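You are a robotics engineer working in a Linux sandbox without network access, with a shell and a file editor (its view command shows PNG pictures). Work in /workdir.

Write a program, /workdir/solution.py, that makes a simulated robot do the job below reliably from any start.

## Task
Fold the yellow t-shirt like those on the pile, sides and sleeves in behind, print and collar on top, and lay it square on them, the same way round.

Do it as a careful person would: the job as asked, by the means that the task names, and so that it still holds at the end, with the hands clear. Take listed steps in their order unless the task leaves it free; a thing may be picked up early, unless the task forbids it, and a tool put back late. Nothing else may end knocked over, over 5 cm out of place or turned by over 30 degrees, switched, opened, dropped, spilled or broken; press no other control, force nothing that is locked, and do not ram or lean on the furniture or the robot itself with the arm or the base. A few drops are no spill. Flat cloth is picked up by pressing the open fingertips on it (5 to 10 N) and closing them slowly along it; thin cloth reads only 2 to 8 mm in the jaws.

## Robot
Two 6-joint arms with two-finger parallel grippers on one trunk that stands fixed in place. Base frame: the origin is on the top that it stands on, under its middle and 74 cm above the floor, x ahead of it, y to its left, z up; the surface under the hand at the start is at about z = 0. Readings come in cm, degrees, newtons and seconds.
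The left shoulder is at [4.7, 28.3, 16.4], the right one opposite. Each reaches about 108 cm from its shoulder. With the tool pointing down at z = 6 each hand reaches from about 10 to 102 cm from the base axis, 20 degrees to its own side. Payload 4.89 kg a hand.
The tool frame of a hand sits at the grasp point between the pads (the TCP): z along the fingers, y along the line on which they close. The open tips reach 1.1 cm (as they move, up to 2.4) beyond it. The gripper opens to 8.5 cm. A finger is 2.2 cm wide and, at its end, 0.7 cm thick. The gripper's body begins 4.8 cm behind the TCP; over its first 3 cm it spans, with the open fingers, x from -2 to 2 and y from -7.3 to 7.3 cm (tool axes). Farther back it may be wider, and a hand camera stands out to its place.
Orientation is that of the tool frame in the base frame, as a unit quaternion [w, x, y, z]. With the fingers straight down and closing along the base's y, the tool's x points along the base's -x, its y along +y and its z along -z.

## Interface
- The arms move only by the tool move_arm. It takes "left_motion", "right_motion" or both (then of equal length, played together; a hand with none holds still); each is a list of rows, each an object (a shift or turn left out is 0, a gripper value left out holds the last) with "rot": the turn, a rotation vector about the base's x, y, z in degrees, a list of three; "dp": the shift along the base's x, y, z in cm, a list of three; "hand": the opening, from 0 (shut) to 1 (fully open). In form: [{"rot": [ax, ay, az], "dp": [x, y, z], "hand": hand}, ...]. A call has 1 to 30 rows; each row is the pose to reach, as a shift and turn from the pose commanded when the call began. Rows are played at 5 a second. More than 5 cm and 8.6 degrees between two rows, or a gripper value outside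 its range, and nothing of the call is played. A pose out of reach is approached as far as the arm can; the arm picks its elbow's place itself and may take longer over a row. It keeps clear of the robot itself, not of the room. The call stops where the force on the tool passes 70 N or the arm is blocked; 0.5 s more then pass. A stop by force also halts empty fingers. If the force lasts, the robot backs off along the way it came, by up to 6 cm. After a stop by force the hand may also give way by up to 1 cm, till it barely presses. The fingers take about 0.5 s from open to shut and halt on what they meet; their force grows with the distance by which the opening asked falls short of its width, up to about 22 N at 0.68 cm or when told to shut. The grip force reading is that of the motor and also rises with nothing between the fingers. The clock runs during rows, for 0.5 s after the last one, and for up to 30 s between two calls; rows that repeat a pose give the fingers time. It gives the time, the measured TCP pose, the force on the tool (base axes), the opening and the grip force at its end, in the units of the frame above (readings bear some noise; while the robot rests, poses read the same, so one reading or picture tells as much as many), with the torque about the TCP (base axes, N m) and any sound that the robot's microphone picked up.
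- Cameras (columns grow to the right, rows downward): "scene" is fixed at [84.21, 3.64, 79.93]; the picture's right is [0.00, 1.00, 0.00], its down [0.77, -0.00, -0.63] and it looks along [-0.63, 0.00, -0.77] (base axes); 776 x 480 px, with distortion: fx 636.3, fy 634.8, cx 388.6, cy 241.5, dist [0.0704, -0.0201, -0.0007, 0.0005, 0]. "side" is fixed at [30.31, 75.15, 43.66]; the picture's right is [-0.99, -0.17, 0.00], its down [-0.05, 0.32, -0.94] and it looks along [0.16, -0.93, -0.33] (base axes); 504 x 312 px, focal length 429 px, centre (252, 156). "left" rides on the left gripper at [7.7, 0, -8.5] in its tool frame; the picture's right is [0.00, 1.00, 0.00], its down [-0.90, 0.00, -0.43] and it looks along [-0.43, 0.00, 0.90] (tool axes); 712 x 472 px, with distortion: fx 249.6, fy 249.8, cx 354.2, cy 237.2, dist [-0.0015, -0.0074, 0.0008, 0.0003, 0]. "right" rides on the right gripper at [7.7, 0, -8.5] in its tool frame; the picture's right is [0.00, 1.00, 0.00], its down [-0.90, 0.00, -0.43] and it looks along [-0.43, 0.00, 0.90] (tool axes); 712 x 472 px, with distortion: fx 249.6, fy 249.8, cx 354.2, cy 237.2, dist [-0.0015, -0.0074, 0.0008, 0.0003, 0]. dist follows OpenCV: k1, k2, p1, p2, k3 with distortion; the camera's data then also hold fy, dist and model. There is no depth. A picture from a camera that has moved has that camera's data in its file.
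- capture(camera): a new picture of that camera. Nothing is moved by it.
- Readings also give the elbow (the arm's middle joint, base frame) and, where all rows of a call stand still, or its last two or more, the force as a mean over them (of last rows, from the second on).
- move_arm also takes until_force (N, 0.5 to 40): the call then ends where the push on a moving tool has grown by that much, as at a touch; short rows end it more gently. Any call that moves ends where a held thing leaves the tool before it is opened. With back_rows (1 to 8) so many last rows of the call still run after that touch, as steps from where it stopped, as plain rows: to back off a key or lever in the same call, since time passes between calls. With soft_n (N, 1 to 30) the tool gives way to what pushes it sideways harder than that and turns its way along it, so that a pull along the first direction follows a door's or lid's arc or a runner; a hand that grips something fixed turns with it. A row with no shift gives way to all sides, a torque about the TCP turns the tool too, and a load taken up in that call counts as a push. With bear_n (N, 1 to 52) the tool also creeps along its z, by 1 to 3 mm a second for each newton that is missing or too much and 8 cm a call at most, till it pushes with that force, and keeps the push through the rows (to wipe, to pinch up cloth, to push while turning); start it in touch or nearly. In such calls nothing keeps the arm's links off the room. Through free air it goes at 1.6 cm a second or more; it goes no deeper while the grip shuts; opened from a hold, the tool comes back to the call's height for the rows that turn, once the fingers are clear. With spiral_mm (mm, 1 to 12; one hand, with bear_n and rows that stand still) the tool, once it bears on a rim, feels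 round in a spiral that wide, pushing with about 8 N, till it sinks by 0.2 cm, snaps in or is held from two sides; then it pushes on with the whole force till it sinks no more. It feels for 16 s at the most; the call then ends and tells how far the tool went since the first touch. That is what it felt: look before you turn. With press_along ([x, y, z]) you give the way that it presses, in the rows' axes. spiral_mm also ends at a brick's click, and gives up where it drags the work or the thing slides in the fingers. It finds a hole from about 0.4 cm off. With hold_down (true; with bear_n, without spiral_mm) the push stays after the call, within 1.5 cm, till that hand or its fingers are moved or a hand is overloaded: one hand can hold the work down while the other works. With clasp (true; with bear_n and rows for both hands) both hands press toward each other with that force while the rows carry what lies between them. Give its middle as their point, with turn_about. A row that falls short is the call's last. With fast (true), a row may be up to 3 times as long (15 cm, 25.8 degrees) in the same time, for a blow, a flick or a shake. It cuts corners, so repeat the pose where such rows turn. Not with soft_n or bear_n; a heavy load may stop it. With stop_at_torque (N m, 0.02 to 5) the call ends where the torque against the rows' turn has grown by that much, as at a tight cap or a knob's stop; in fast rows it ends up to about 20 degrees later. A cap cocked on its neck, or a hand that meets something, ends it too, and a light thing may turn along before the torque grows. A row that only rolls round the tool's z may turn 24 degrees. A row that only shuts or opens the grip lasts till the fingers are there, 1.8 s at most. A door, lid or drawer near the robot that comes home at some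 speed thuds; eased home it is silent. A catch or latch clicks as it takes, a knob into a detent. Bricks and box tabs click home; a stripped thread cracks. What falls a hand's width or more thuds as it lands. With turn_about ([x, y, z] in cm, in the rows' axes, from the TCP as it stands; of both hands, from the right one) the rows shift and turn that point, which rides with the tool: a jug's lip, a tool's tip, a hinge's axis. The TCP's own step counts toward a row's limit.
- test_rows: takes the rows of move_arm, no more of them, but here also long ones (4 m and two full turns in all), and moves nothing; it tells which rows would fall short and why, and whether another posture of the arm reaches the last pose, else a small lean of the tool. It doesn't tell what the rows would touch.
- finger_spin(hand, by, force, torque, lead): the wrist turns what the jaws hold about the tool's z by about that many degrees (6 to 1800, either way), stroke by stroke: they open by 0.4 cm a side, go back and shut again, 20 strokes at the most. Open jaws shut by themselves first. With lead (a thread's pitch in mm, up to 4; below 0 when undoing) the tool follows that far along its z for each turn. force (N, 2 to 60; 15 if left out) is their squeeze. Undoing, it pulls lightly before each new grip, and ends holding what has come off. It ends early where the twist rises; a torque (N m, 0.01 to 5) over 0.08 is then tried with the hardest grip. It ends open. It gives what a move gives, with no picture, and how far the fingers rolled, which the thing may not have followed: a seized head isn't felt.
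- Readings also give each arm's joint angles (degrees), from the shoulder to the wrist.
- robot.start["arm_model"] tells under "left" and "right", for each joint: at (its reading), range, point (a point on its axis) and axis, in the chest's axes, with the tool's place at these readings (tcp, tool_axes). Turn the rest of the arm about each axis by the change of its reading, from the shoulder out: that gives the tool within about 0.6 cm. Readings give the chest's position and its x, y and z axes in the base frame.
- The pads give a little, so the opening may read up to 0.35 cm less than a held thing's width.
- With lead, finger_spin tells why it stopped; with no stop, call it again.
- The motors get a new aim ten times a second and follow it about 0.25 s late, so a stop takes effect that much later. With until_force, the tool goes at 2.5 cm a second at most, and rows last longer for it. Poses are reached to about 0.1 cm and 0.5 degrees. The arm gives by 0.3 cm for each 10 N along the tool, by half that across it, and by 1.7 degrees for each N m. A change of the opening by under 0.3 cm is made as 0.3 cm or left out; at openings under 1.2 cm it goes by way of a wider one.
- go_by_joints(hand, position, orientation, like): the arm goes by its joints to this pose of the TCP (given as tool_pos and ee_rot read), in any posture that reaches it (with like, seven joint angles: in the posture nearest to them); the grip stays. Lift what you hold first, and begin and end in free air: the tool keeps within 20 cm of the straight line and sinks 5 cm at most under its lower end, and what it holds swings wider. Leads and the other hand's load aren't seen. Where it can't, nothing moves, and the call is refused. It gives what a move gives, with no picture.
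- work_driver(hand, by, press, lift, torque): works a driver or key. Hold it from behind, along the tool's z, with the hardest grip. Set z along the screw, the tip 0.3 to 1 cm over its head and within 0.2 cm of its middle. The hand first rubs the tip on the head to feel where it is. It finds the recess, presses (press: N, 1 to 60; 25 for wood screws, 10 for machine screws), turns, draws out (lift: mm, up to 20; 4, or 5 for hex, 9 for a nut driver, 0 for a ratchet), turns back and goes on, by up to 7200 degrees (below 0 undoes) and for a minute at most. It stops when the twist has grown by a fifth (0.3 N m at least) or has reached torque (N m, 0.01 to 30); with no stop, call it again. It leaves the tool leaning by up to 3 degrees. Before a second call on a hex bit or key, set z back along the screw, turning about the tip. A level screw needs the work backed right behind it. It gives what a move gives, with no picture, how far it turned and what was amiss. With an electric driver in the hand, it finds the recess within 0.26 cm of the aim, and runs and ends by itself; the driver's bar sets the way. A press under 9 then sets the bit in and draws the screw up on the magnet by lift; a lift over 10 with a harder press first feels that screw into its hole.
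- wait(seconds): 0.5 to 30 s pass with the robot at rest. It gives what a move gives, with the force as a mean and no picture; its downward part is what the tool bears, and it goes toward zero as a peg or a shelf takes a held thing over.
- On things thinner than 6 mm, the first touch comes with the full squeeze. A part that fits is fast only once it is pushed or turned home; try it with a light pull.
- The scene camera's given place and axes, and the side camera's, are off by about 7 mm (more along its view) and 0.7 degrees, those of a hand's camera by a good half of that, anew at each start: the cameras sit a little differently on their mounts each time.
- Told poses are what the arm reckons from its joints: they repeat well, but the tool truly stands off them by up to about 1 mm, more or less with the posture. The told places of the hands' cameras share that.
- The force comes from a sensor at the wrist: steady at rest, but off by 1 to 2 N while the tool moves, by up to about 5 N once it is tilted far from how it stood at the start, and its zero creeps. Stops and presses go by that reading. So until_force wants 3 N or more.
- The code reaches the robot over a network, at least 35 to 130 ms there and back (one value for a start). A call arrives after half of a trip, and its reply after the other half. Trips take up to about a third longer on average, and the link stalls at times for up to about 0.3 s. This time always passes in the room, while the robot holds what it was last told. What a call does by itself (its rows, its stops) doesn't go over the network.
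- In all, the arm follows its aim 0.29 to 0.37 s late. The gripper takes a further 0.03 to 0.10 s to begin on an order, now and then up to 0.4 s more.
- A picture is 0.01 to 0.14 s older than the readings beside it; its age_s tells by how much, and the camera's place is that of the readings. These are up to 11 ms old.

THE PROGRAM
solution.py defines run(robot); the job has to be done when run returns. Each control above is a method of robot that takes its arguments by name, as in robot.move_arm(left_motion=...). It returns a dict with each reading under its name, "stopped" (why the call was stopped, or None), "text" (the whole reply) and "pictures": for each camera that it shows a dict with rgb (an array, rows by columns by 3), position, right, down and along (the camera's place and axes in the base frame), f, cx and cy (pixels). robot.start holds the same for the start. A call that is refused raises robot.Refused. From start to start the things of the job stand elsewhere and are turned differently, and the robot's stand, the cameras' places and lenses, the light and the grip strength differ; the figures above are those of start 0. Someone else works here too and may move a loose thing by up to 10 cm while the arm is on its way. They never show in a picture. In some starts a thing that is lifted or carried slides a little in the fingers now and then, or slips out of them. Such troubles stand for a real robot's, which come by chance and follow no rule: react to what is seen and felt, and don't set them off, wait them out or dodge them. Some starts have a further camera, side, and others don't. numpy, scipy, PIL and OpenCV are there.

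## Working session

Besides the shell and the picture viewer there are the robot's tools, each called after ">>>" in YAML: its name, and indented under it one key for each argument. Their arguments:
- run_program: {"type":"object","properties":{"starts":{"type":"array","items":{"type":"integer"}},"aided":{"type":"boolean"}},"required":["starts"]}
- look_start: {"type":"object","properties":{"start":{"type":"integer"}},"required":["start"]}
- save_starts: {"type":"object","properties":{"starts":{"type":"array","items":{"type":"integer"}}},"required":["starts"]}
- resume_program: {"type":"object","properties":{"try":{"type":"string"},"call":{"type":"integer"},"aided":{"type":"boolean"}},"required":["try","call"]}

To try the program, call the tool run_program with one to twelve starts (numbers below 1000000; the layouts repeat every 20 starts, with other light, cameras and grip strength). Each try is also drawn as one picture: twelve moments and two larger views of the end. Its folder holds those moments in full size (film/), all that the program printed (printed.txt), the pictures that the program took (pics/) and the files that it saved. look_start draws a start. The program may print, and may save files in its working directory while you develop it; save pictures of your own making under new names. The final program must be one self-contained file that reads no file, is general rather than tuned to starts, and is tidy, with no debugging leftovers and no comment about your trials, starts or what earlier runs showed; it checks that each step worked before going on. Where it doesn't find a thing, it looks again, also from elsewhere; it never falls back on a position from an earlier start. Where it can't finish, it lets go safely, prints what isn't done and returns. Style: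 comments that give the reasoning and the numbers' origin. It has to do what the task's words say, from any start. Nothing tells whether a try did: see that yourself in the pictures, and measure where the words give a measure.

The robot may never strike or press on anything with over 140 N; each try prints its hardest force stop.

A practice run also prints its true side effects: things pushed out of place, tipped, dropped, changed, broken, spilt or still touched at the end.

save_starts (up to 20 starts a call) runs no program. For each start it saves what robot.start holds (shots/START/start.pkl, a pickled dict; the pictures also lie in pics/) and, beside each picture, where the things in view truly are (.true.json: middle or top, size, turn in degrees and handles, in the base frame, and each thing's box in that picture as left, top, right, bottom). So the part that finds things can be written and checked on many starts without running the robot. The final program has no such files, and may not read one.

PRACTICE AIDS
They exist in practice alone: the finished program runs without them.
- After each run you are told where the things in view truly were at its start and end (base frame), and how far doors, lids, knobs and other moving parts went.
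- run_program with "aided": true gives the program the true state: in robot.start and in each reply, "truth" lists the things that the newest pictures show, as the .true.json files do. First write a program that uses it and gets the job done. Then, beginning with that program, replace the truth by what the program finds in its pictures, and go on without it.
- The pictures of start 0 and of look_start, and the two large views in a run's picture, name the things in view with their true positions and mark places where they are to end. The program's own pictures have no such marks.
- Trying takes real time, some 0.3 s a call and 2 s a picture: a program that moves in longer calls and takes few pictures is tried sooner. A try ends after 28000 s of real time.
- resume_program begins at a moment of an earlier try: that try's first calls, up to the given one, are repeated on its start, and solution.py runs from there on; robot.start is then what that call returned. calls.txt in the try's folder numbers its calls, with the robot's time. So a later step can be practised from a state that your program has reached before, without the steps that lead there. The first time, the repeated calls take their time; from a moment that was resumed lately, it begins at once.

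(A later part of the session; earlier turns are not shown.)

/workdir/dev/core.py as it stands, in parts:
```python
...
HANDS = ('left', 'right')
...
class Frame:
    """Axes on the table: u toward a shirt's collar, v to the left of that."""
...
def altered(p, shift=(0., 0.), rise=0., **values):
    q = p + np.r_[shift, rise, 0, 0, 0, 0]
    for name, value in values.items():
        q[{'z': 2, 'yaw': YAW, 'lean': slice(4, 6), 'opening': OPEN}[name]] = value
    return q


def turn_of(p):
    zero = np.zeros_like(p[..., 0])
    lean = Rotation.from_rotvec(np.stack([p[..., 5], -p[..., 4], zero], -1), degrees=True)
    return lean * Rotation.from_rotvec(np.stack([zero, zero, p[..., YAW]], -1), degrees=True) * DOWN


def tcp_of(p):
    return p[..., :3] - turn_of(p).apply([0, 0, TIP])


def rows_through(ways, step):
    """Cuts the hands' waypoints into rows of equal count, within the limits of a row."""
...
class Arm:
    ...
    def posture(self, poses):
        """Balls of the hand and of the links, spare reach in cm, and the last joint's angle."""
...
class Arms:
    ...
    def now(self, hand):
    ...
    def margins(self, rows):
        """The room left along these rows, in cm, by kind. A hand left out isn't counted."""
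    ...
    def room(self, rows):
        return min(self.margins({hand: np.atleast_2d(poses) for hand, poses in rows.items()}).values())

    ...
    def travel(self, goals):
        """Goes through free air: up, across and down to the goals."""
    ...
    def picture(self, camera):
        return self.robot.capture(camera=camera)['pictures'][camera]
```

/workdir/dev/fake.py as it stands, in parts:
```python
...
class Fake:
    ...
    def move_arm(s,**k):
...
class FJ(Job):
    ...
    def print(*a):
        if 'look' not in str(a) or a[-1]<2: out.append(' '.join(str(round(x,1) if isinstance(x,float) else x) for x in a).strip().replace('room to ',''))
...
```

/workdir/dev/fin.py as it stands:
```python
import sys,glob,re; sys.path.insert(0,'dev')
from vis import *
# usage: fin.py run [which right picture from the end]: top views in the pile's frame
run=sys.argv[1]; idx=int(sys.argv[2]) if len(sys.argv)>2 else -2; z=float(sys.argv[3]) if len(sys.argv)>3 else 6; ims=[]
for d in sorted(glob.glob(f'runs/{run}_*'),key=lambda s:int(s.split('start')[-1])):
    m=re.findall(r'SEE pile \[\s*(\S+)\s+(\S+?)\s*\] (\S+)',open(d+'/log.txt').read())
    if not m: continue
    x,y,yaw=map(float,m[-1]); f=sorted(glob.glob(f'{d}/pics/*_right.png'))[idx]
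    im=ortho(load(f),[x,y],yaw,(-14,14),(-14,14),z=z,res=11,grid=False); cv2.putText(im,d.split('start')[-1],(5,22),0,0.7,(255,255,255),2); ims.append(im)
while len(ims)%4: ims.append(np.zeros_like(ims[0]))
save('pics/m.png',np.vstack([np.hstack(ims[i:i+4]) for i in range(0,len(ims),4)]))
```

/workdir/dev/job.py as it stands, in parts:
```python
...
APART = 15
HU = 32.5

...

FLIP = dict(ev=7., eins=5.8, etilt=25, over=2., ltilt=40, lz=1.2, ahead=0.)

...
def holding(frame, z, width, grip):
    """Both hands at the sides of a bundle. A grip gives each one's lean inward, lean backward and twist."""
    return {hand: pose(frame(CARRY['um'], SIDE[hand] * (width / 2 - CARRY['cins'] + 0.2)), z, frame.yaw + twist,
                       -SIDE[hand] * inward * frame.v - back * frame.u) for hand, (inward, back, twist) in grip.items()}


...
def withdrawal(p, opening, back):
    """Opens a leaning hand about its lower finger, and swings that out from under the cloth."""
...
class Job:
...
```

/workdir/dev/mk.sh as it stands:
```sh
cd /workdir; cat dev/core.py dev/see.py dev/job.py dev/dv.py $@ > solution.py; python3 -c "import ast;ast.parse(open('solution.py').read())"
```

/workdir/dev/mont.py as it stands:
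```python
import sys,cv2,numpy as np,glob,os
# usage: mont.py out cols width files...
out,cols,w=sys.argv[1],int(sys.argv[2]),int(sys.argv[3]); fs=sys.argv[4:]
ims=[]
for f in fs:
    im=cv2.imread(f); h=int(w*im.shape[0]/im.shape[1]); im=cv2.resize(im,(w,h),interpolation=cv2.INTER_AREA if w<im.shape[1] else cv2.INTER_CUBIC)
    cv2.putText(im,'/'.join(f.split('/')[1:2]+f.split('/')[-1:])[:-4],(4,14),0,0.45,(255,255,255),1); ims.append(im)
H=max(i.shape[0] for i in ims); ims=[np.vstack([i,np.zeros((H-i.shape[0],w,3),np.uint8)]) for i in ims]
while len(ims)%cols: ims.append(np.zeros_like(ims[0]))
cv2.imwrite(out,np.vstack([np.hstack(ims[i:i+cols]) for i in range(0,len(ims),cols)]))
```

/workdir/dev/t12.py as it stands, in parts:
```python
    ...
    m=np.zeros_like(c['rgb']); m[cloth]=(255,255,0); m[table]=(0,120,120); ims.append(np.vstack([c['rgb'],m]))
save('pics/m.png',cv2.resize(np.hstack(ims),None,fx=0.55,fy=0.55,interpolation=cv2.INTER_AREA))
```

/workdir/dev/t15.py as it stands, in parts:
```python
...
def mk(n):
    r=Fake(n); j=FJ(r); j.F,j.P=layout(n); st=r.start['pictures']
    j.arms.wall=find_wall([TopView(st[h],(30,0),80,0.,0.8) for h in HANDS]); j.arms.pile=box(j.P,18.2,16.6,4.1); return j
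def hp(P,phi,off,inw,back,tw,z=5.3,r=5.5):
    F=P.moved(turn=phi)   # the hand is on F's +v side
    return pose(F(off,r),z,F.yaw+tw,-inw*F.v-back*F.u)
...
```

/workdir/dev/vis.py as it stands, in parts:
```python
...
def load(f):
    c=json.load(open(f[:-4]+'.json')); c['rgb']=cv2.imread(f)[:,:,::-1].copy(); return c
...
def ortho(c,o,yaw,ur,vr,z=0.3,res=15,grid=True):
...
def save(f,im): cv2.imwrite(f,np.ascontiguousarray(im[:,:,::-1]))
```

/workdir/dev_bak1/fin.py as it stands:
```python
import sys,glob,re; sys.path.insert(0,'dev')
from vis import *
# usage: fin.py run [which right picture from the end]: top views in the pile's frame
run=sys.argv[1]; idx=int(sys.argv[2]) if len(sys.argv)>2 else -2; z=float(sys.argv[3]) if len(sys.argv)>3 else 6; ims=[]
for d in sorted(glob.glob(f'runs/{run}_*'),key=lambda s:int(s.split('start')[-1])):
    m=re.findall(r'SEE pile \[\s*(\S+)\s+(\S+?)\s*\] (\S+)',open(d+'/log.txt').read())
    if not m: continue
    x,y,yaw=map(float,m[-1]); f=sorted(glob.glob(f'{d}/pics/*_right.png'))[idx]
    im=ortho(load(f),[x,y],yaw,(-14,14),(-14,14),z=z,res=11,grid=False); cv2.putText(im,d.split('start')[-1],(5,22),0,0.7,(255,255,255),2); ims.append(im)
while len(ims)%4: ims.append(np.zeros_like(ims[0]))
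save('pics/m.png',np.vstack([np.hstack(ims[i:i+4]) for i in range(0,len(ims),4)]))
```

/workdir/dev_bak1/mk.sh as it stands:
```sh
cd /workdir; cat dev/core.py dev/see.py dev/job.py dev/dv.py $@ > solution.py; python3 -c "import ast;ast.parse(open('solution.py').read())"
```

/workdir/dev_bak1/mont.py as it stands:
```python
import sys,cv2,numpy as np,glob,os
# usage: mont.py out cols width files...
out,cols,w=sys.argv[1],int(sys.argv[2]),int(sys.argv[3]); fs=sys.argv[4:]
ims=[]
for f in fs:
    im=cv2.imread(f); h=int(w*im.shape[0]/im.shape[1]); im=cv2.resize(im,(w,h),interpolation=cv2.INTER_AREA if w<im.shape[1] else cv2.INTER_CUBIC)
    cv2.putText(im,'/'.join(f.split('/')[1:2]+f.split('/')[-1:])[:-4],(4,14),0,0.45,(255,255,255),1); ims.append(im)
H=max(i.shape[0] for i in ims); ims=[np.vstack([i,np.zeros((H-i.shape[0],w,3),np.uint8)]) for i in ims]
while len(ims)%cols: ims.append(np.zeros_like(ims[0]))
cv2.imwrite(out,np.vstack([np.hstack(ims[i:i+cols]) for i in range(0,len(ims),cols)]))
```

```bash
cd /workdir; sed -n '/^def main/,$p' runs/014_start0/solution.py | head -30 | cut -c1-260; ls runs/014_start120/pics | tail -12; cat > /tmp/f.py <<'E'
import sys,glob; sys.path.insert(0,'dev')
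from vis import *
ims=[]
for s in range(0,240,20):
    f=sorted(glob.glob(f'runs/014_start{s}/pics/*_right.png'))[int(sys.argv[1])]
    im=ortho(load(f),[42.8,-33.2],-28,(-14,14),(-14,14),z=6,res=9,grid=False); cv2.putText(im,str(s),(5,22),0,0.7,(255,255,255),2); ims.append(im)
save('pics/m.png',np.vstack([np.hstack(ims[i:i+6]) for i in range(0,12,6)]))
E
python3 /tmp/f.py -2
```

```text
def main(robot):
    A = Arms(robot); F = true_shirt(A); P = true_pile(A)
    V = dict(BASE, **VARS[variant(robot)]); print(VARS[variant(robot)]); s = V.get('first', 1)
    fold(A, side_plan(F, s, V)); report(A, F)
    F = F.moved(-0.55, 0.5 * s)
    fold(A, side_plan(F, -s, V)); report(A, F)
    F = true_shirt(A).moved(-0.3)
    fold(A, half_plan(F, V)); report(A, F)
    B, L, W = measure(A, F, 28); G = P.moved(-9.9)
    if V['mode'] == 'scoop':
        scoop(A, B, L, W, V); held = V['depth'] + 0.3
    else:
        e, d, span = edge_of(B, L, W, V['edge']); b = bite(e, d, B.yaw + V['cyaw'], V['pins'], V['ptilt'])
        A.travel({'right': altered(b[0], rise=5), 'left': pose((30, 35), 22, 0)})
        pinch(A, {'right': b}, travel=False); A.picture('right'); held = V['pins'] * 0.7
    hang(A, B, L, W, G, V, held)
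    final_look(A, P)
043_side.json
043_side.png
045_side.json
045_side.png
048_side.json
048_side.png
049_right.json
049_right.png
053_right.json
053_right.png
055_right.json
055_right.png
```

View /workdir/pics/m.png

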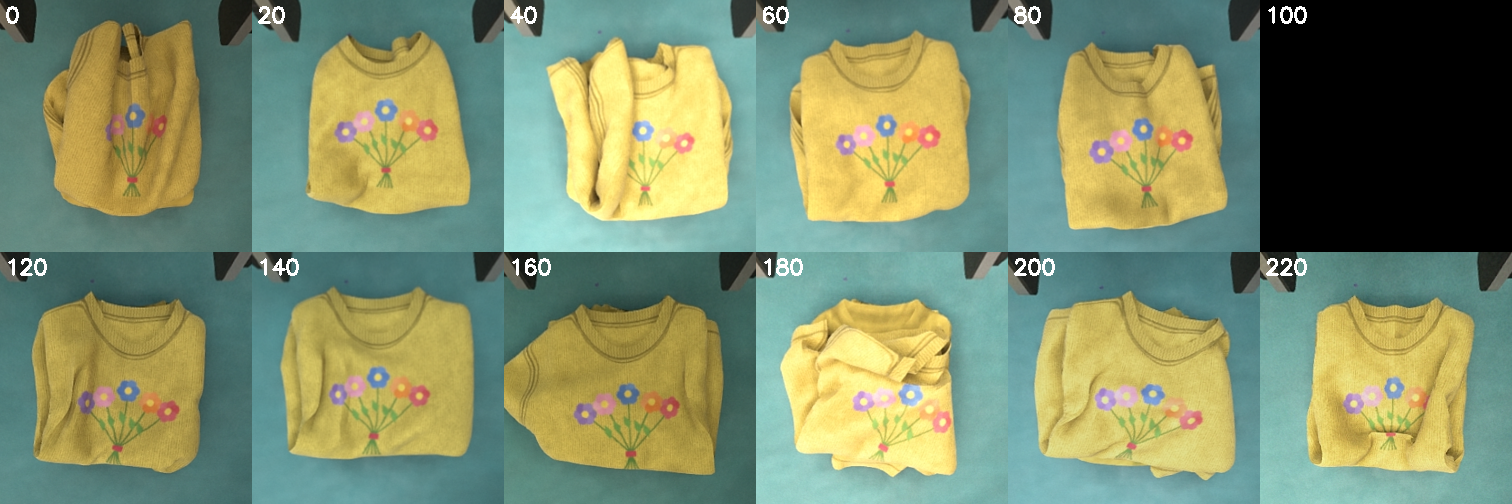

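```bash
cd /workdir; sed -i 's/^HU = 32.5/HU = 31.5/; s/eins=5.8/eins=6.5/' dev/job.py; sh dev/mk.sh
```

```text
(no output)
```

>>> run_program:
  starts: [10,3,9,12,8,11,15,16,17,18,19,14]
  aided: true

```text
start 10: the program ran to its end; ended at 174 s after 93 calls; force stops 0; side effects: none; picture: runs/023_start10/film.png
truly, at the start (base frame, cm): yellow t-shirt middle [42.0, 3.9, 0.2], its own corners (two of the hem, then the upper outer ends) [[28.0, -17.3, 0.2], [17.6, 10.9, 0.3], [43.6, 29.0, 0.3], [59.5, -14.3, 0.3]], the middle of its top edge [59.0, 10.1, 0.2], 100% lying open; folded yellow t-shirt middle [51.5, -39.5, 3.0], turned -110.0 degrees; silk primula pot middle [74.0, 52.8, 6.5], turned -90.0 degrees; folded yellow t-shirt middle [51.5, -40.4, 1.0], turned -112.0 degrees
truly, at the end (base frame, cm): yellow t-shirt middle [51.1, -40.0, 5.5], its own corners (two of the hem, then the upper outer ends) [[61.4, -37.4, 5.2], [57.3, -47.4, 5.1], [54.1, -36.9, 5.6], [53.7, -43.6, 4.9]], the middle of its top edge [59.4, -43.2, 4.9], 25% lying open; folded yellow t-shirt middle [51.5, -39.5, 3.0], turned -110.0 degrees; folded yellow t-shirt middle [51.5, -40.4, 1.0], turned -112.0 degrees

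start 3: the program ran to its end; ended at 204 s after 100 calls; force stops 0; side effects: none; picture: runs/023_start3/film.png
truly, at the start (base frame, cm): yellow t-shirt middle [33.3, -5.9, 0.2], its own corners (two of the hem, then the upper outer ends) [[13.4, -21.8, 0.2], [12.2, 8.3, 0.3], [42.4, 17.5, 0.3], [44.3, -28.5, 0.3]], the middle of its top edge [51.3, -5.1, 0.2], 100% lying open; silk primula pot middle [64.0, 47.8, 6.5], turned -90.0 degrees; folded yellow t-shirt middle [33.2, -44.9, 3.0], turned -63.0 degrees; folded yellow t-shirt middle [34.0, -45.1, 1.0], turned -66.0 degrees
truly, at the end (base frame, cm): yellow t-shirt middle [32.5, -45.4, 5.6], its own corners (two of the hem, then the upper outer ends) [[37.7, -38.6, 5.2], [41.6, -47.3, 5.0], [33.9, -42.0, 4.9], [34.4, -44.9, 4.8]], the middle of its top edge [41.5, -42.0, 4.2], 27% lying open; folded yellow t-shirt middle [33.2, -44.9, 3.0], turned -63.0 degrees; folded yellow t-shirt middle [34.0, -45.1, 1.0], turned -66.0 degrees; silk primula pot middle [64.0, 47.8, 6.5], turned -90.0 degrees

start 9: the program ran to its end; ended at 173 s after 95 calls; force stops 0; side effects: posy tee is still touched; picture: runs/023_start9/film.png
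truly, at the start (base frame, cm): yellow t-shirt middle [32.0, -5.3, 0.2], its own corners (two of the hem, then the upper outer ends) [[13.7, -23.0, 0.2], [9.6, 6.8, 0.2], [38.9, 18.8, 0.3], [45.1, -26.8, 0.3]], the middle of its top edge [49.8, -2.9, 0.2], 100% lying open; folded yellow t-shirt middle [34.7, -49.1, 3.0], turned -71.0 degrees; folded yellow t-shirt middle [35.4, -49.1, 1.0], turned -74.0 degrees; silk primula pot middle [64.0, 42.8, 6.5], turned -90.0 degrees
truly, at the end (base frame, cm): yellow t-shirt middle [34.3, -49.2, 5.5], its own corners (two of the hem, then the upper outer ends) [[39.3, -41.4, 4.9], [42.4, -52.4, 4.9], [35.9, -45.4, 5.0], [38.0, -49.8, 4.6]], the middle of its top edge [43.6, -46.6, 4.5], 28% lying open; folded yellow t-shirt middle [34.7, -49.1, 3.0], turned -71.0 degrees; folded yellow t-shirt middle [35.4, -49.1, 1.0], turned -74.0 degrees

start 12: the program ran to its end; ended at 217 s after 100 calls; force stops 0; side effects: none; picture: runs/023_start12/film.png
truly, at the start (base frame, cm): yellow t-shirt middle [40.7, 9.4, 0.2], its own corners (two of the hem, then the upper outer ends) [[16.9, 0.3, 0.2], [24.9, 29.4, 0.2], [56.6, 28.9, 0.3], [44.3, -15.5, 0.3]], the middle of its top edge [58.0, 4.6, 0.2], 100% lying open; silk primula pot middle [74.0, 57.8, 6.5], turned -90.0 degrees; folded yellow t-shirt middle [27.3, -23.9, 3.0], turned -117.0 degrees; folded yellow t-shirt middle [27.1, -24.8, 1.0], turned -120.0 degrees
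truly, at the end (base frame, cm): yellow t-shirt middle [26.4, -24.2, 5.7], its own corners (two of the hem, then the upper outer ends) [[36.9, -22.8, 4.7], [31.3, -31.5, 5.0], [30.0, -19.6, 6.0], [27.1, -29.0, 5.0]], the middle of its top edge [34.6, -29.1, 4.2], 25% lying open; folded yellow t-shirt middle [27.3, -23.9, 3.0], turned -117.0 degrees; folded yellow t-shirt middle [27.1, -24.8, 1.0], turned -120.0 degrees

start 8: the program ran to its end; ended at 193 s after 103 calls; force stops 0; side effects: none; picture: runs/023_start8/film.png
truly, at the start (base frame, cm): yellow t-shirt middle [38.3, 2.0, 0.2], its own corners (two of the hem, then the upper outer ends) [[20.2, -15.9, 0.2], [15.8, 13.9, 0.3], [44.9, 26.2, 0.3], [51.6, -19.3, 0.3]], the middle of its top edge [56.1, 4.6, 0.2], 100% lying open; silk primula pot middle [74.0, 52.8, 6.5], turned -90.0 degrees; folded yellow t-shirt middle [27.9, -30.0, 3.0], turned -54.0 degrees; folded yellow t-shirt middle [28.6, -30.6, 1.0], turned -57.0 degrees
truly, at the end (base frame, cm): yellow t-shirt middle [27.7, -30.6, 5.7], its own corners (two of the hem, then the upper outer ends) [[32.2, -21.9, 5.6], [37.5, -29.3, 5.4], [25.5, -27.1, 5.9], [31.5, -31.9, 5.4]], the middle of its top edge [35.4, -25.9, 4.8], 25% lying open; folded yellow t-shirt middle [27.9, -30.0, 3.0], turned -54.0 degrees; folded yellow t-shirt middle [28.6, -30.6, 1.0], turned -57.0 degrees

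start 11: the program ran to its end; ended at 186 s after 102 calls; force stops 0; side effects: none; picture: runs/023_start11/film.png
truly, at the start (base frame, cm): yellow t-shirt middle [30.5, -2.8, 0.2], its own corners (two of the hem, then the upper outer ends) [[8.1, -14.9, 0.2], [12.2, 14.9, 0.3], [43.6, 18.7, 0.3], [37.4, -26.9, 0.3]], the middle of its top edge [48.3, -5.2, 0.2], 100% lying open; folded yellow t-shirt middle [39.1, -39.0, 3.0], turned -99.0 degrees; silk primula pot middle [69.0, 47.8, 6.5], turned -90.0 degrees; folded yellow t-shirt middle [39.5, -39.8, 1.0], turned -101.0 degrees
truly, at the end (base frame, cm): yellow t-shirt middle [38.4, -39.0, 5.6], its own corners (two of the hem, then the upper outer ends) [[46.9, -36.5, 5.2], [47.0, -44.0, 5.3], [39.5, -34.1, 6.4], [39.4, -43.4, 5.2]], the middle of its top edge [47.1, -40.8, 5.1], 24% lying open; folded yellow t-shirt middle [39.1, -39.0, 3.0], turned -99.0 degrees; folded yellow t-shirt middle [39.5, -39.8, 1.0], turned -101.0 degrees; silk primula pot middle [69.0, 47.8, 6.5], turned -90.0 degrees

start 15: the program ran to its end; ended at 182 s after 99 calls; force stops 0; side effects: none; picture: runs/023_start15/film.png
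truly, at the start (base frame, cm): yellow t-shirt middle [36.2, -1.4, 0.2], its own corners (two of the hem, then the upper outer ends) [[15.9, -16.7, 0.2], [15.5, 13.4, 0.3], [46.0, 21.7, 0.3], [46.6, -24.3, 0.3]], the middle of its top edge [54.2, -1.2, 0.2], 100% lying open; silk primula pot middle [74.0, 52.8, 6.5], turned -90.0 degrees; folded yellow t-shirt middle [49.0, -37.8, 3.0], turned -102.0 degrees; folded yellow t-shirt middle [49.3, -38.6, 1.0], turned -105.0 degrees
truly, at the end (base frame, cm): yellow t-shirt middle [48.7, -38.2, 5.5], its own corners (two of the hem, then the upper outer ends) [[57.8, -34.1, 5.4], [54.5, -45.6, 5.1], [52.1, -35.0, 5.3], [51.8, -41.0, 4.8]], the middle of its top edge [57.7, -40.6, 4.6], 26% lying open; folded yellow t-shirt middle [49.0, -37.8, 3.0], turned -102.0 degrees; folded yellow t-shirt middle [49.3, -38.6, 1.0], turned -105.0 degrees

start 16: the program ran to its end; ended at 218 s after 102 calls; force stops 0; side effects: none; picture: runs/023_start16/film.png
truly, at the start (base frame, cm): yellow t-shirt middle [35.4, -6.6, 0.2], its own corners (two of the hem, then the upper outer ends) [[14.3, -20.8, 0.2], [15.5, 9.2, 0.3], [46.4, 16.0, 0.3], [44.6, -30.0, 0.3]], the middle of its top edge [53.4, -7.3, 0.2], 100% lying open; silk primula pot middle [74.0, 47.8, 6.5], turned -90.0 degrees; folded yellow t-shirt middle [35.9, -46.1, 3.0], turned -61.0 degrees; folded yellow t-shirt middle [36.6, -46.4, 1.0], turned -64.0 degrees
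truly, at the end (base frame, cm): yellow t-shirt middle [36.3, -42.6, 5.2], its own corners (two of the hem, then the upper outer ends) [[39.5, -36.7, 5.6], [39.8, -29.6, 1.0], [40.1, -42.6, 5.0], [36.0, -40.2, 4.8]], the middle of its top edge [44.2, -43.1, 4.2], 28% lying open; folded yellow t-shirt middle [36.0, -46.6, 3.0], turned -63.0 degrees; folded yellow t-shirt middle [36.6, -46.4, 1.0], turned -64.0 degrees

start 17: the program ran to its end; ended at 194 s after 100 calls; force stops 0; side effects: none; picture: runs/023_start17/film.png
truly, at the start (base frame, cm): yellow t-shirt middle [36.3, 1.4, 0.2], its own corners (two of the hem, then the upper outer ends) [[13.0, -8.9, 0.2], [19.5, 20.5, 0.3], [51.1, 21.7, 0.3], [41.2, -23.3, 0.3]], the middle of its top edge [53.9, -2.5, 0.2], 100% lying open; silk primula pot middle [74.0, 52.8, 6.5], turned -90.0 degrees; folded yellow t-shirt middle [33.7, -37.9, 3.0], turned -66.0 degrees; folded yellow t-shirt middle [34.4, -37.9, 1.0], turned -68.0 degrees
truly, at the end (base frame, cm): yellow t-shirt middle [33.4, -38.5, 5.4], its own corners (two of the hem, then the upper outer ends) [[40.4, -30.8, 5.9], [43.7, -40.2, 5.1], [33.4, -34.2, 5.9], [36.8, -41.4, 5.1]], the middle of its top edge [41.9, -34.8, 4.9], 26% lying open; folded yellow t-shirt middle [33.7, -37.9, 3.0], turned -66.0 degrees; folded yellow t-shirt middle [34.4, -37.9, 1.0], turned -68.0 degrees

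start 18: the program ran to its end; ended at 161 s after 77 calls; force stops 0; side effects: none; picture: runs/023_start18/film.png
truly, at the start (base frame, cm): yellow t-shirt middle [39.2, -4.2, 0.2], its own corners (two of the hem, then the upper outer ends) [[14.5, -10.0, 0.2], [26.3, 17.7, 0.3], [57.6, 13.0, 0.3], [39.5, -29.3, 0.3]], the middle of its top edge [55.8, -11.3, 0.2], 100% lying open; folded yellow t-shirt middle [32.9, -52.3, 3.0], turned -74.0 degrees; folded yellow t-shirt middle [33.6, -52.3, 1.0], turned -77.0 degrees
truly, at the end (base frame, cm): yellow t-shirt middle [45.7, -5.5, 1.2], its own corners (two of the hem, then the upper outer ends) [[51.4, 3.2, 1.0], [55.1, -4.7, 1.1], [46.3, -0.6, 1.8], [50.7, -6.3, 1.0]], the middle of its top edge [54.4, -1.3, 1.4], 27% lying open

start 19: the program ran to its end; ended at 170 s after 93 calls; force stops 0; side effects: none; picture: runs/023_start19/film.png
truly, at the start (base frame, cm): yellow t-shirt middle [43.7, -3.6, 0.2], its own corners (two of the hem, then the upper outer ends) [[21.1, -15.3, 0.2], [25.8, 14.5, 0.3], [57.2, 17.6, 0.3], [50.1, -27.9, 0.3]], the middle of its top edge [61.5, -6.4, 0.2], 100% lying open; folded yellow t-shirt middle [51.0, -43.9, 3.0], turned -61.0 degrees; folded yellow t-shirt middle [51.7, -44.1, 1.0], turned -64.0 degrees
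truly, at the end (base frame, cm): yellow t-shirt middle [50.6, -44.4, 5.4], its own corners (two of the hem, then the upper outer ends) [[54.8, -35.6, 5.0], [59.5, -45.4, 4.9], [51.3, -40.1, 5.2], [54.9, -44.6, 4.6]], the middle of its top edge [59.6, -40.1, 4.2], 29% lying open; folded yellow t-shirt middle [51.0, -43.9, 3.0], turned -61.0 degrees; folded yellow t-shirt middle [51.7, -44.1, 1.0], turned -64.0 degrees

start 14: the program ran to its end; ended at 203 s after 100 calls; force stops 0; side effects: none; picture: runs/023_start14/film.png
truly, at the start (base frame, cm): yellow t-shirt middle [31.1, -8.3, 0.2], its own corners (two of the hem, then the upper outer ends) [[12.5, -25.7, 0.2], [9.0, 4.2, 0.3], [38.4, 15.7, 0.3], [43.8, -30.0, 0.3]], the middle of its top edge [49.0, -6.2, 0.2], 100% lying open; silk primula pot middle [69.0, 42.8, 6.5], turned -90.0 degrees
truly, at the end (base frame, cm): yellow t-shirt middle [25.2, -44.1, 5.7], its own corners (two of the hem, then the upper outer ends) [[30.4, -40.5, 6.0], [29.6, -51.4, 4.6], [28.7, -42.0, 5.8], [25.6, -46.4, 5.1]], the middle of its top edge [34.0, -48.7, 4.2], 26% lying open; folded yellow t-shirt middle [25.9, -45.5, 3.0], turned -116.0 degrees; folded yellow t-shirt middle [25.7, -46.4, 1.0], turned -118.0 degrees; silk primula pot middle [69.0, 42.8, 6.5], turned -90.0 degrees
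```

```bash
cd /workdir; python3 dev/fin.py 023; for s in 3 8 9 10 11 12 14 15 16 17 18 19; do echo "== $s"; grep -E "SEE box|POOR|SLIP|Trouble|Error|grip " runs/023_start$s/log.txt | awk '{ if ($2=="box") {sub(/.*\] /,""); print $2,$3,$4,$5 " |"} else print }' | tr '\n' ' '; echo; done
```

```text
== 3
18.04 16.49 0.31 0.95 | 38.08 17.71 0.69 0.98 | 20.27 18.12 0.55 0.97 |    grip {'left': (40, 12, 180), 'right': (40, 12, 0)} 20.36 17.73 0.53 0.97 | 18.07 16.42 0.3 0.95 | 18.46 17.84 0.22 0.96 | 17.49 18.33 0.46 0.97 | 
== 8
17.75 16.0 0.33 0.96 | 17.61 16.0 0.28 0.95 | 37.52 16.68 0.5 0.99 | 19.44 17.21 0.49 0.97 |    grip {'left': (40, 12, 180), 'right': (40, 0, 0)} 19.42 16.83 0.53 0.97 | 17.61 16.02 0.28 0.95 | 17.35 16.65 0.3 0.98 | 16.61 16.63 0.33 0.97 | 
== 9
18.3 16.67 0.35 0.96 | 38.38 18.5 0.76 0.99 | 20.98 19.24 0.58 0.97 |    grip {'left': (40, 12, 180), 'right': (40, 0, 0)} 20.99 18.73 0.58 0.97 |    POOR PINCH 18.3 16.65 0.3 0.95 | 17.74 18.86 0.43 0.96 |     raise Trouble(f'the {hand} hand fell short') <run_path>.Trouble: the left hand fell short 
== 10
18.06 16.37 0.33 0.95 | 38.07 17.52 0.56 0.98 | 19.86 17.57 0.5 0.97 |    grip {'left': (40, -12, 0), 'right': (40, 0, 0)} 19.63 17.48 0.55 0.97 | 18.04 16.42 0.3 0.95 | 17.99 17.63 0.25 0.97 | 17.28 17.48 0.49 0.97 | 
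== 11
17.69 16.11 0.35 0.96 | 36.74 12.03 3.33 0.53 | 37.85 16.18 0.55 0.98 | 19.34 16.66 0.6 0.97 |    grip {'left': (40, 0, 0), 'right': (40, 0, 0)} 18.89 16.36 0.53 0.83 | 17.63 15.95 0.39 0.95 | 17.68 16.04 0.15 0.98 | 16.95 15.75 0.18 0.97 | 
== 12
18.0 16.44 0.3 0.95 | 38.27 17.15 0.61 0.98 | 20.15 17.7 0.68 0.97 |    grip {'left': (40, 0, 0), 'right': (10, 24, 0)} 19.84 17.68 0.6 0.97 | 18.11 16.46 0.31 0.95 | 18.44 16.84 0.5 0.97 | 17.37 16.8 0.57 0.96 | 
== 14
18.29 16.59 0.36 0.96 | 38.44 18.38 0.73 0.99 | 21.05 19.1 0.62 0.97 |    grip {'left': (40, 0, 180), 'right': (10, 24, 0)} 20.77 18.79 0.67 0.97 | 18.3 16.64 0.29 0.95 | 18.79 18.52 0.38 0.94 |    POOR PINCH 17.38 17.85 1.04 0.95 | 
== 15
18.05 16.49 0.31 0.95 | 38.06 18.06 0.66 0.99 | 20.6 19.05 0.65 0.96 |    grip {'left': (40, 0, 0), 'right': (40, 0, 0)} 20.3 19.04 0.64 0.96 | 18.07 16.49 0.33 0.95 | 18.01 17.86 0.46 0.97 | 17.51 17.78 0.6 0.98 | 
== 16
18.02 16.39 0.36 0.95 | 18.0 16.34 0.29 0.95 | 38.07 17.26 0.53 0.98 | 19.82 17.9 0.57 0.97 |    grip {'left': (40, 12, 0), 'right': (30, 0, 0)} 19.88 17.48 0.45 0.97 | 17.98 16.34 0.29 0.95 | 18.09 17.33 0.35 0.97 | 17.79 19.14 1.97 0.93 | 
== 17
17.72 16.13 0.29 0.95 | 37.65 17.32 0.65 0.99 | 19.37 17.92 0.62 0.97 |    grip {'left': (40, 0, 180), 'right': (40, 0, 0)} 19.56 17.39 0.52 0.97 | 17.63 16.11 0.32 0.96 | 17.52 17.07 0.28 0.98 | 17.07 16.92 0.47 0.98 | 
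== 18
17.9 16.3 0.29 0.95 | 37.82 17.31 0.45 0.98 | 19.65 17.29 0.63 0.97 |    grip {'left': (40, 12, 180), 'right': (40, 0, 0)} 19.82 16.96 0.53 0.97 | 17.84 16.32 0.32 0.95 | 18.16 16.87 0.4 0.97 |     raise Trouble('no room to ' + what) <run_path>.Trouble: no room to carry the shirt 
== 19
18.17 16.63 0.31 0.95 | 38.45 18.02 0.64 0.98 | 20.83 18.53 0.7 0.97 |    grip {'left': (40, 0, 0), 'right': (40, 0, 0)} 20.94 18.12 0.56 0.97 | 18.19 16.57 0.29 0.95 | 18.84 18.05 0.42 0.97 | 18.32 18.07 0.35 0.98 | 
```

View /workdir/pics/m.png

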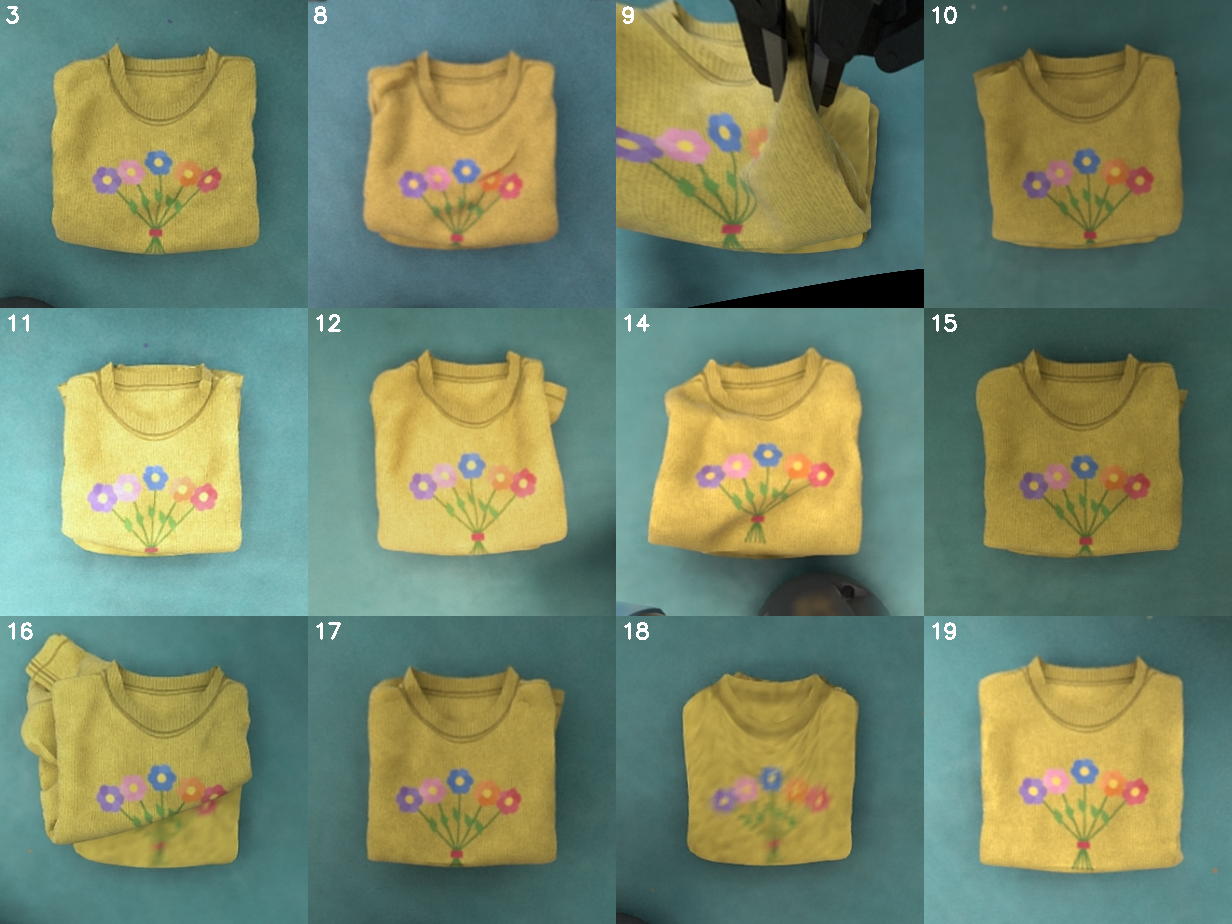

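```bash
cd /workdir; for s in 9 16 14; do echo "== $s"; sed -n '/room to carry/,$p' runs/023_start$s/log.txt | grep -v "true pile\|^  File\|^    " | cut -c1-190; done; echo == 18; grep -E "room to (lay|turn|spin)|goal|grip|SEE box" runs/023_start18/log.txt | tail -9; echo == 9; grep -B6 -A8 POOR runs/023_start9/log.txt | cut -c1-170 | head -12; tail -5 runs/023_start9/printed.txt; python3 dev/mont.py pics/m.png 3 520 $(ls runs/023_start16/pics/*_right.png | tail -6)
```

```text
== 9
   room to carry the shirt 2.2
[157.3] travel | l [  36.4    7.6    6.7 -153.7] F[-0.1 -0.1 -0.7] w5.92 | r [43.2 -6.   6.7 26.3] F[-1.5  0.7  0.3] w5.81
[158.4] pinch | l [  36.5    7.6    2.4 -153.9] F[-0.3 -0.1 -0.2] w5.92 | r [43.2 -6.   2.5 26.3] F[-1.   0.5  0.4] w5.81
[159.8] pinch | l [  36.6    7.7    1.4 -153.7] F[-1.4  1.6  3.6] w5.95 | r [43.3 -6.1  1.4 25.7] F[-1.3 -1.5  4. ] w5.84
[162.5] go | l [  37.4    5.8    0.6 -153.7] F[-1.7  2.2  5.9] w0.8 | r [42.4 -4.2  0.6 26.4] F[-0.4 -1.3  6.6] w0.77
[164.1] handle | l [  37.4    5.8   10.9 -153.6] F[-0.7 -0.1 -1.3] w0.73 | r [42.2 -4.2 10.8 26. ] F[-1.6  1.  -0.5] w0.73
[169.7] handle | l [  33.4  -43.4   11.1 -161.4] F[-0.1  0.  -1. ] w0.73 | r [ 37.1 -54.2  11.1  19.3] F[-1.   0.9 -0.4] w0.73
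[171.0] handle | l [  33.3  -42.7    5.4 -161.4] F[-0.1 -0.9  1.1] w0.73 | r [ 37.5 -55.    5.4  18.2] F[-1.7  1.9  2.4] w0.73
[172.9] go | l [  32.8  -41.3    7.2 -161.3] F[-0.2 -0.2 -1.1] w2.8 | r [ 38.4 -58.    8.5  18.3] F[-1.1  0.5  0. ] w2.76
<run_path>.Trouble: the left hand fell short

real 854.37 cpu 3.93
== 16
   room to carry the shirt 2.0
[189.5] travel | l [  42.9    3.3    6.7 -142.2] F[ 0.  -1.6  0.4] w5.88 | r [51.3 -7.4  6.8 38. ] F[-1.7 -0.6  2.2] w5.84
[190.7] pinch | l [  42.9    3.4    2.4 -141.7] F[ 0.1 -1.5  0.8] w5.88 | r [51.3 -7.4  2.4 38. ] F[-1.6 -1.1  2.4] w5.84
[192.3] pinch | l [  42.8    3.5    1.5 -141.6] F[-0.5  0.6  4.3] w5.95 | r [51.3 -7.3  1.9 38.2] F[-1.7 -1.   1.7] w5.84
[195.0] go | l [  44.1    1.9    0.7 -141.9] F[-2.   0.8  7.5] w0.84 | r [50.2 -5.8  0.9 38.4] F[-1.2 -2.3  5.4] w0.66
[196.7] handle | l [  44.     1.8   10.8 -141.9] F[-0.4 -1.5 -0.6] w0.77 | r [50.  -5.8 11.  38.1] F[-2.  -0.9  1.9] w0.66
[202.4] handle | l [  34.7  -41.7   11.1 -151.4] F[-0.4 -0.5  0.8] w0.73 | r [ 39.3 -50.1  11.   28.5] F[-1.7 -0.7  2. ] w0.66
[203.9] handle | l [  34.3  -40.9    5.6 -151.8] F[-0.2 -2.1  4.4] w0.77 | r [ 39.8 -51.    5.3  28.5] F[-2.5 -0.4  3. ] w0.73
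[207.6] go | l [  32.2  -36.9   13.2 -151.6] F[-0.1 -0.1 -0.5] w2.76 | r [ 41.9 -55.   13.2  28.4] F[-0.6  0.  -0.7] w2.83
   room to look 3.0
[213.0] travel | l [27.9 35.9 22.  -0.1] F[ 0.  -0.4 -0.1] w3.08 | r [ 41.3 -43.5  24.1  28.5] F[-0.1 -0.4  0.3] w8.5
   SEE box [ 35.67 -44.91] 24.18 17.79 19.14 1.97 0.93 1.0 13.12
[218.3] travel | l [28.1 45.  22.  -0.2] F[ 0.1 -0.8 -0.2] w0.0 | r [ 26.9 -29.7   7.1 -61.3] F[ 0.6  0.  -0.6] w8.5
real 1001.83 cpu 25.39
== 14
   room to carry the shirt 2.4
[172.2] travel | l [ 45.9   0.5   6.8 179. ] F[-0.9 -2.9 -0.8] w5.77 | r [ 45.6 -14.3   6.8  -1.6] F[0.4 0.8 1. ] w5.92
[173.3] pinch | l [ 45.9   0.5   2.4 179. ] F[-0.2 -2.7  0.4] w5.77 | r [ 45.5 -14.3   2.4  -1. ] F[0.5 0.9 2. ] w5.92
[174.9] pinch | l [ 45.9   0.6   1.4 178.7] F[-1.9 -0.9  4.2] w5.81 | r [ 45.5 -14.3   1.9  -1.4] F[0.  0.6 2.4] w5.92
[177.7] go | l [ 45.8  -1.4   0.6 178.4] F[-0.4 -0.4  6.7] w0.85 | r [ 45.6 -12.4   1.   -1.3] F[ 0.8 -0.8  5.4] w0.44
   POOR PINCH
[179.4] handle | l [ 45.8  -1.5  10.9 178.5] F[-0.8 -3.6 -0.9] w0.81 | r [ 45.5 -12.3  11.   -1.2] F[0.1 1.3 1.5] w0.44
[185.1] handle | l [ 28.9 -41.1  11.1 153.7] F[ 0.2 -3.9  0.3] w0.81 | r [ 24.  -50.9  11.1 -26.1] F[0.6 1.5 1.1] w0.44
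[186.6] handle | l [ 29.2 -40.3   5.4 153.4] F[ 0.1 -3.4  1.7] w0.81 | r [ 23.7 -51.7   5.4 -26.7] F[0.7 1.  3.7] w0.44
[190.3] go | l [ 31.2 -36.3  13.1 153.5] F[ 0.8 -1.2  0.8] w2.81 | r [ 21.6 -55.7  13.1 -26.9] F[-0.1 -0.3  1.3] w2.81
   room to look 3.0
[197.1] travel | l [28. 36. 22.  0.] F[ 0.7 -0.6  0.7] w3.07 | r [ 30.8 -48.2  24.1 -26.2] F[-0.1 -0.5  1. ] w8.47
   SEE box [ 25.89 -44.84] -28.31 17.38 17.85 1.04 0.95 0.96 13.64
[202.3] travel | l [28.  45.  22.   0.2] F[ 0.3 -0.8  1. ] w0.0 | r [  33.8  -28.5    7.  -116.1] F[-1.6 -0.6  0.3] w8.47
real 984.45 cpu 10.71
== 18
   room to lay the shirt on the pile 0.9
   grip {'left': (40, 12, 180), 'right': (40, 0, 0)}
   room to turn the shirt over 1.3
   goal [45. -6.] 20.0
   room to spin the shirt 2.0
   SEE box [45.17 -5.74] 204.95 19.82 16.96 0.53 0.97 1.0 0.0
   SEE box [ 32.83 -52.56] 15.68 17.84 16.32 0.32 0.95 1.0 14.08
   SEE box [46.15 -5.27] 387.67 18.16 16.87 0.4 0.97 1.0 13.24
    plan = self.roomiest((carry_plan(bundle.frame, bundle.width, pile, grip) for grip, _ in self.grips(pile)),
== 9
      true own [ 5.8 -4.8  1. ] [6.  4.9 1.1] [ 1.8 -3.6  0.5] [2.9 2.9 0.9] neck [10.1  0.3  0.2] c [-1.3  0.2  1. ] top 3.1
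   flip room 2.4
[123.3] travel | l [ 28.4   3.5   5.9 -65.8] F[-0.3  0.2  0.2] w8.08 | r [ 34.1  -9.3   6.  114. ] F[-0.4 -0.6 -0.1] w8.19
[124.5] pinch | l [ 28.4   3.6   1.8 -65.9] F[-0.3  0.6  0.5] w8.08 | r [ 34.1  -9.3   1.7 114.5] F[ 0. -1.  0.] w8.19
[126.6] pinch | l [ 28.2   3.4   0.6 -66. ] F[-2.9  0.3  5.4] w8.15 | r [ 34.   -9.3   0.6 114.1] F[-2.5 -1.2  4.4] w8.12
[129.3] go | l [ 31.1   4.7   0.5 -65.7] F[-2.9 -1.4  7.8] w0.53 | r [ 36.9  -7.9   0.6 114.2] F[-2.4 -2.1  8.3] w0.59
   POOR PINCH
[131.9] handle | l [ 40.2   8.9  19.4 -66.1] F[ 0.2 -0.3 -0.6] w0.45 | r [ 45.9  -4.1  19.4 113.9] F[-0.2 -0.2 -0.4] w0.53
[134.1] handle | l [ 24.    1.5  19.7 -66. ] F[ 0.1 -0.1 -0.7] w0.45 | r [ 29.7 -11.2  19.7 113.9] F[0.  0.  0.2] w0.53
[138.4] handle | l [ 41.2   9.3   1.3 -65.4] F[ 0.5 -1.1 -0.2] w0.45 | r [ 47.   -3.5   1.5 114.3] F[0.7 2.3 7.9] w0.49
[142.1] go | l [ 45.6  11.2  11.9 -65.5] F[-0.1  0.4 -0.9] w3.01 | r [ 51.4  -1.5  11.8 114.3] F[-0.1 -0.2 -0.5] w2.97
   room to look 3.0
```

View /workdir/pics/m.png

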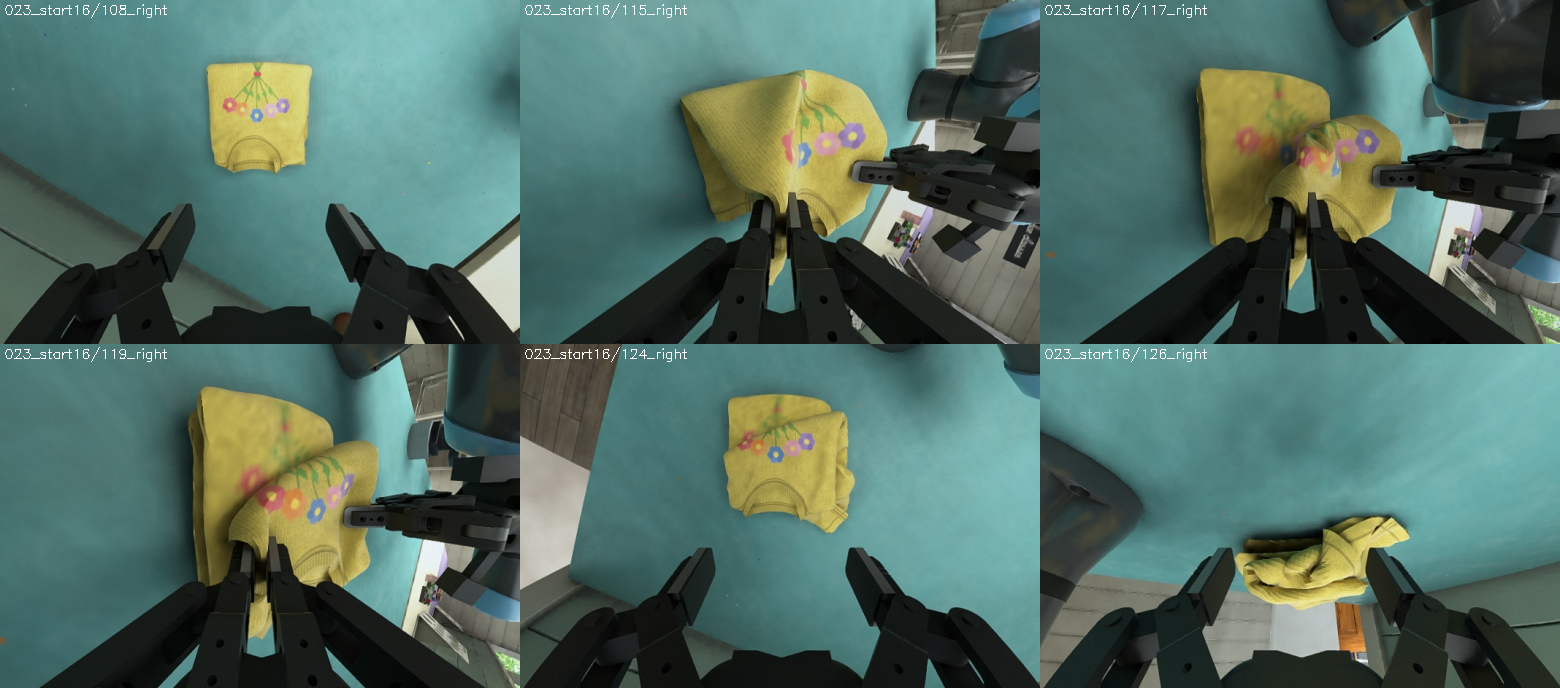

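```bash
cd /workdir; cat > dev/p2.py <<'E'
def run(robot):
    try:
        job = Job(robot); A = job.arms
        P = Frame((34.6, -49.1), 18.5); grip = {'left': (40, 12, 180), 'right': (40, 0, 0)}
        laid = holding(P, 5.3 + 6, 18.86 + 1.8, grip)
        A.travel(laid)
        w = {h: withdrawal(A.now(h), 2.8, 4.) for h in HANDS}
        rows = rows_through({h: np.vstack([A.now(h), w[h]]) for h in HANDS}, 2.5)
        for k in range(len(rows['left'])):
            m = A.margins({h: rows[h][k:k + 1] for h in HANDS}); print(k, sorted([(round(v, 1), n) for n, v in m.items()])[:3])
        mo = {}
        for h in HANDS:
            here = A.now(h); mo[h + '_motion'] = [{'dp': s.tolist(), 'rot': t.tolist()} for s, t in zip(tcp_of(rows[h]) - tcp_of(here), (turn_of(rows[h]) * turn_of(here).inv()).as_rotvec(degrees=True))]
        r = robot.test_rows(**mo); print(r.keys()); print(r['text'][:1200])
        r = robot.move_arm(**mo); print(r['text'][:1500]); A.picture('scene')
    except Exception: print(traceback.format_exc()[-900:])
E
sh dev/mk.sh dev/p2.py
cat > dev/t16.py <<'E'
exec(open('dev/t15.py').read().split("if __name__=='__main__'")[0])
from scipy.optimize import differential_evolution as de
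for n in map(int,sys.argv[1:]):
  j=mk(n); A=j.arms; P=j.P
  for phi in (0,-25,-45,-70,-90):
    best=None
    for twl,twr in ((0,0),(180,0),(0,180)):
        def ps(x): return {'left':hp(P,phi,0,x[0],x[1],twl),'right':hp(P,phi+180,0,x[2],x[3],180+twr)}
        def f(x):
            q=ps(x); w={h:np.array([p,altered(p,rise=6)]) for h,p in q.items()}
            links=A.arm['left'].posture(w['left'][:1])[1][0]; i=np.argmin(abs(links[:,1]))
            return -A.room(w)+20*(links[i,0]<-0.24*(links[i,2]-10))
        r=de(f,[(10,55),(-40,40),(10,55),(-40,40)],maxiter=14,popsize=8,seed=0,polish=False)
        if best is None or r.fun<best[0]:
            m=A.margins({h:np.array([p,altered(p,rise=6)]) for h,p in ps(r.x).items()}); best=(r.fun,r.x,twl,twr,sorted([(round(v,1),k) for k,v in m.items()])[:2])
    print(n,phi,best,flush=True)
E
OMP_NUM_THREADS=1 python3 dev/t16.py 4
```

```text
4 0 (-0.7680654597660022, array([ 49.7, -39.9,  16.4,  38. ]), 0, 0, [(0.8, 'left mast'), (1.6, 'left table')])
4 -25 (-0.17724850895732924, array([10. , 39.7, 12.1, 22.4]), 0, 180, [(0.2, 'left mast'), (2.9, 'right mast')])
4 -45 (-2.9532656719206063, array([ 10.2,  40. ,  45.4, -39.7]), 0, 0, [(3.0, 'left mast'), (3.7, 'other arm')])
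4 -70 (-5.251984617738096, array([ 23.5,  39.8,  51.7, -34.1]), 0, 0, [(5.3, 'left mast'), (5.3, 'other arm')])
4 -90 (-6.941771795747983, array([ 40. ,  16.6,  54.7, -20.5]), 180, 0, [(6.9, 'left mast'), (7.0, 'other arm')])
```

>>> run_program:
  starts: [9]
  aided: true

```text
start 9: the program ran to its end; ended at 9 s after 4 calls; force stops 0; side effects: none; picture: runs/024_start9/film.png
truly, at the start (base frame, cm): yellow t-shirt middle [32.0, -5.3, 0.2], its own corners (two of the hem, then the upper outer ends) [[13.7, -23.0, 0.2], [9.6, 6.8, 0.2], [38.9, 18.8, 0.3], [45.1, -26.8, 0.3]], the middle of its top edge [49.8, -2.9, 0.2], 100% lying open; folded yellow t-shirt middle [34.7, -49.1, 3.0], turned -71.0 degrees; folded yellow t-shirt middle [35.4, -49.1, 1.0], turned -74.0 degrees; silk primula pot middle [64.0, 42.8, 6.5], turned -90.0 degrees
truly, at the end (base frame, cm): yellow t-shirt middle [32.0, -5.3, 0.2], its own corners (two of the hem, then the upper outer ends) [[13.7, -23.0, 0.2], [9.6, 6.8, 0.2], [38.9, 18.8, 0.3], [45.1, -26.8, 0.3]], the middle of its top edge [49.8, -2.9, 0.2], 100% lying open; folded yellow t-shirt middle [34.7, -49.1, 3.0], turned -71.0 degrees; folded yellow t-shirt middle [35.4, -49.1, 1.0], turned -74.0 degrees
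```

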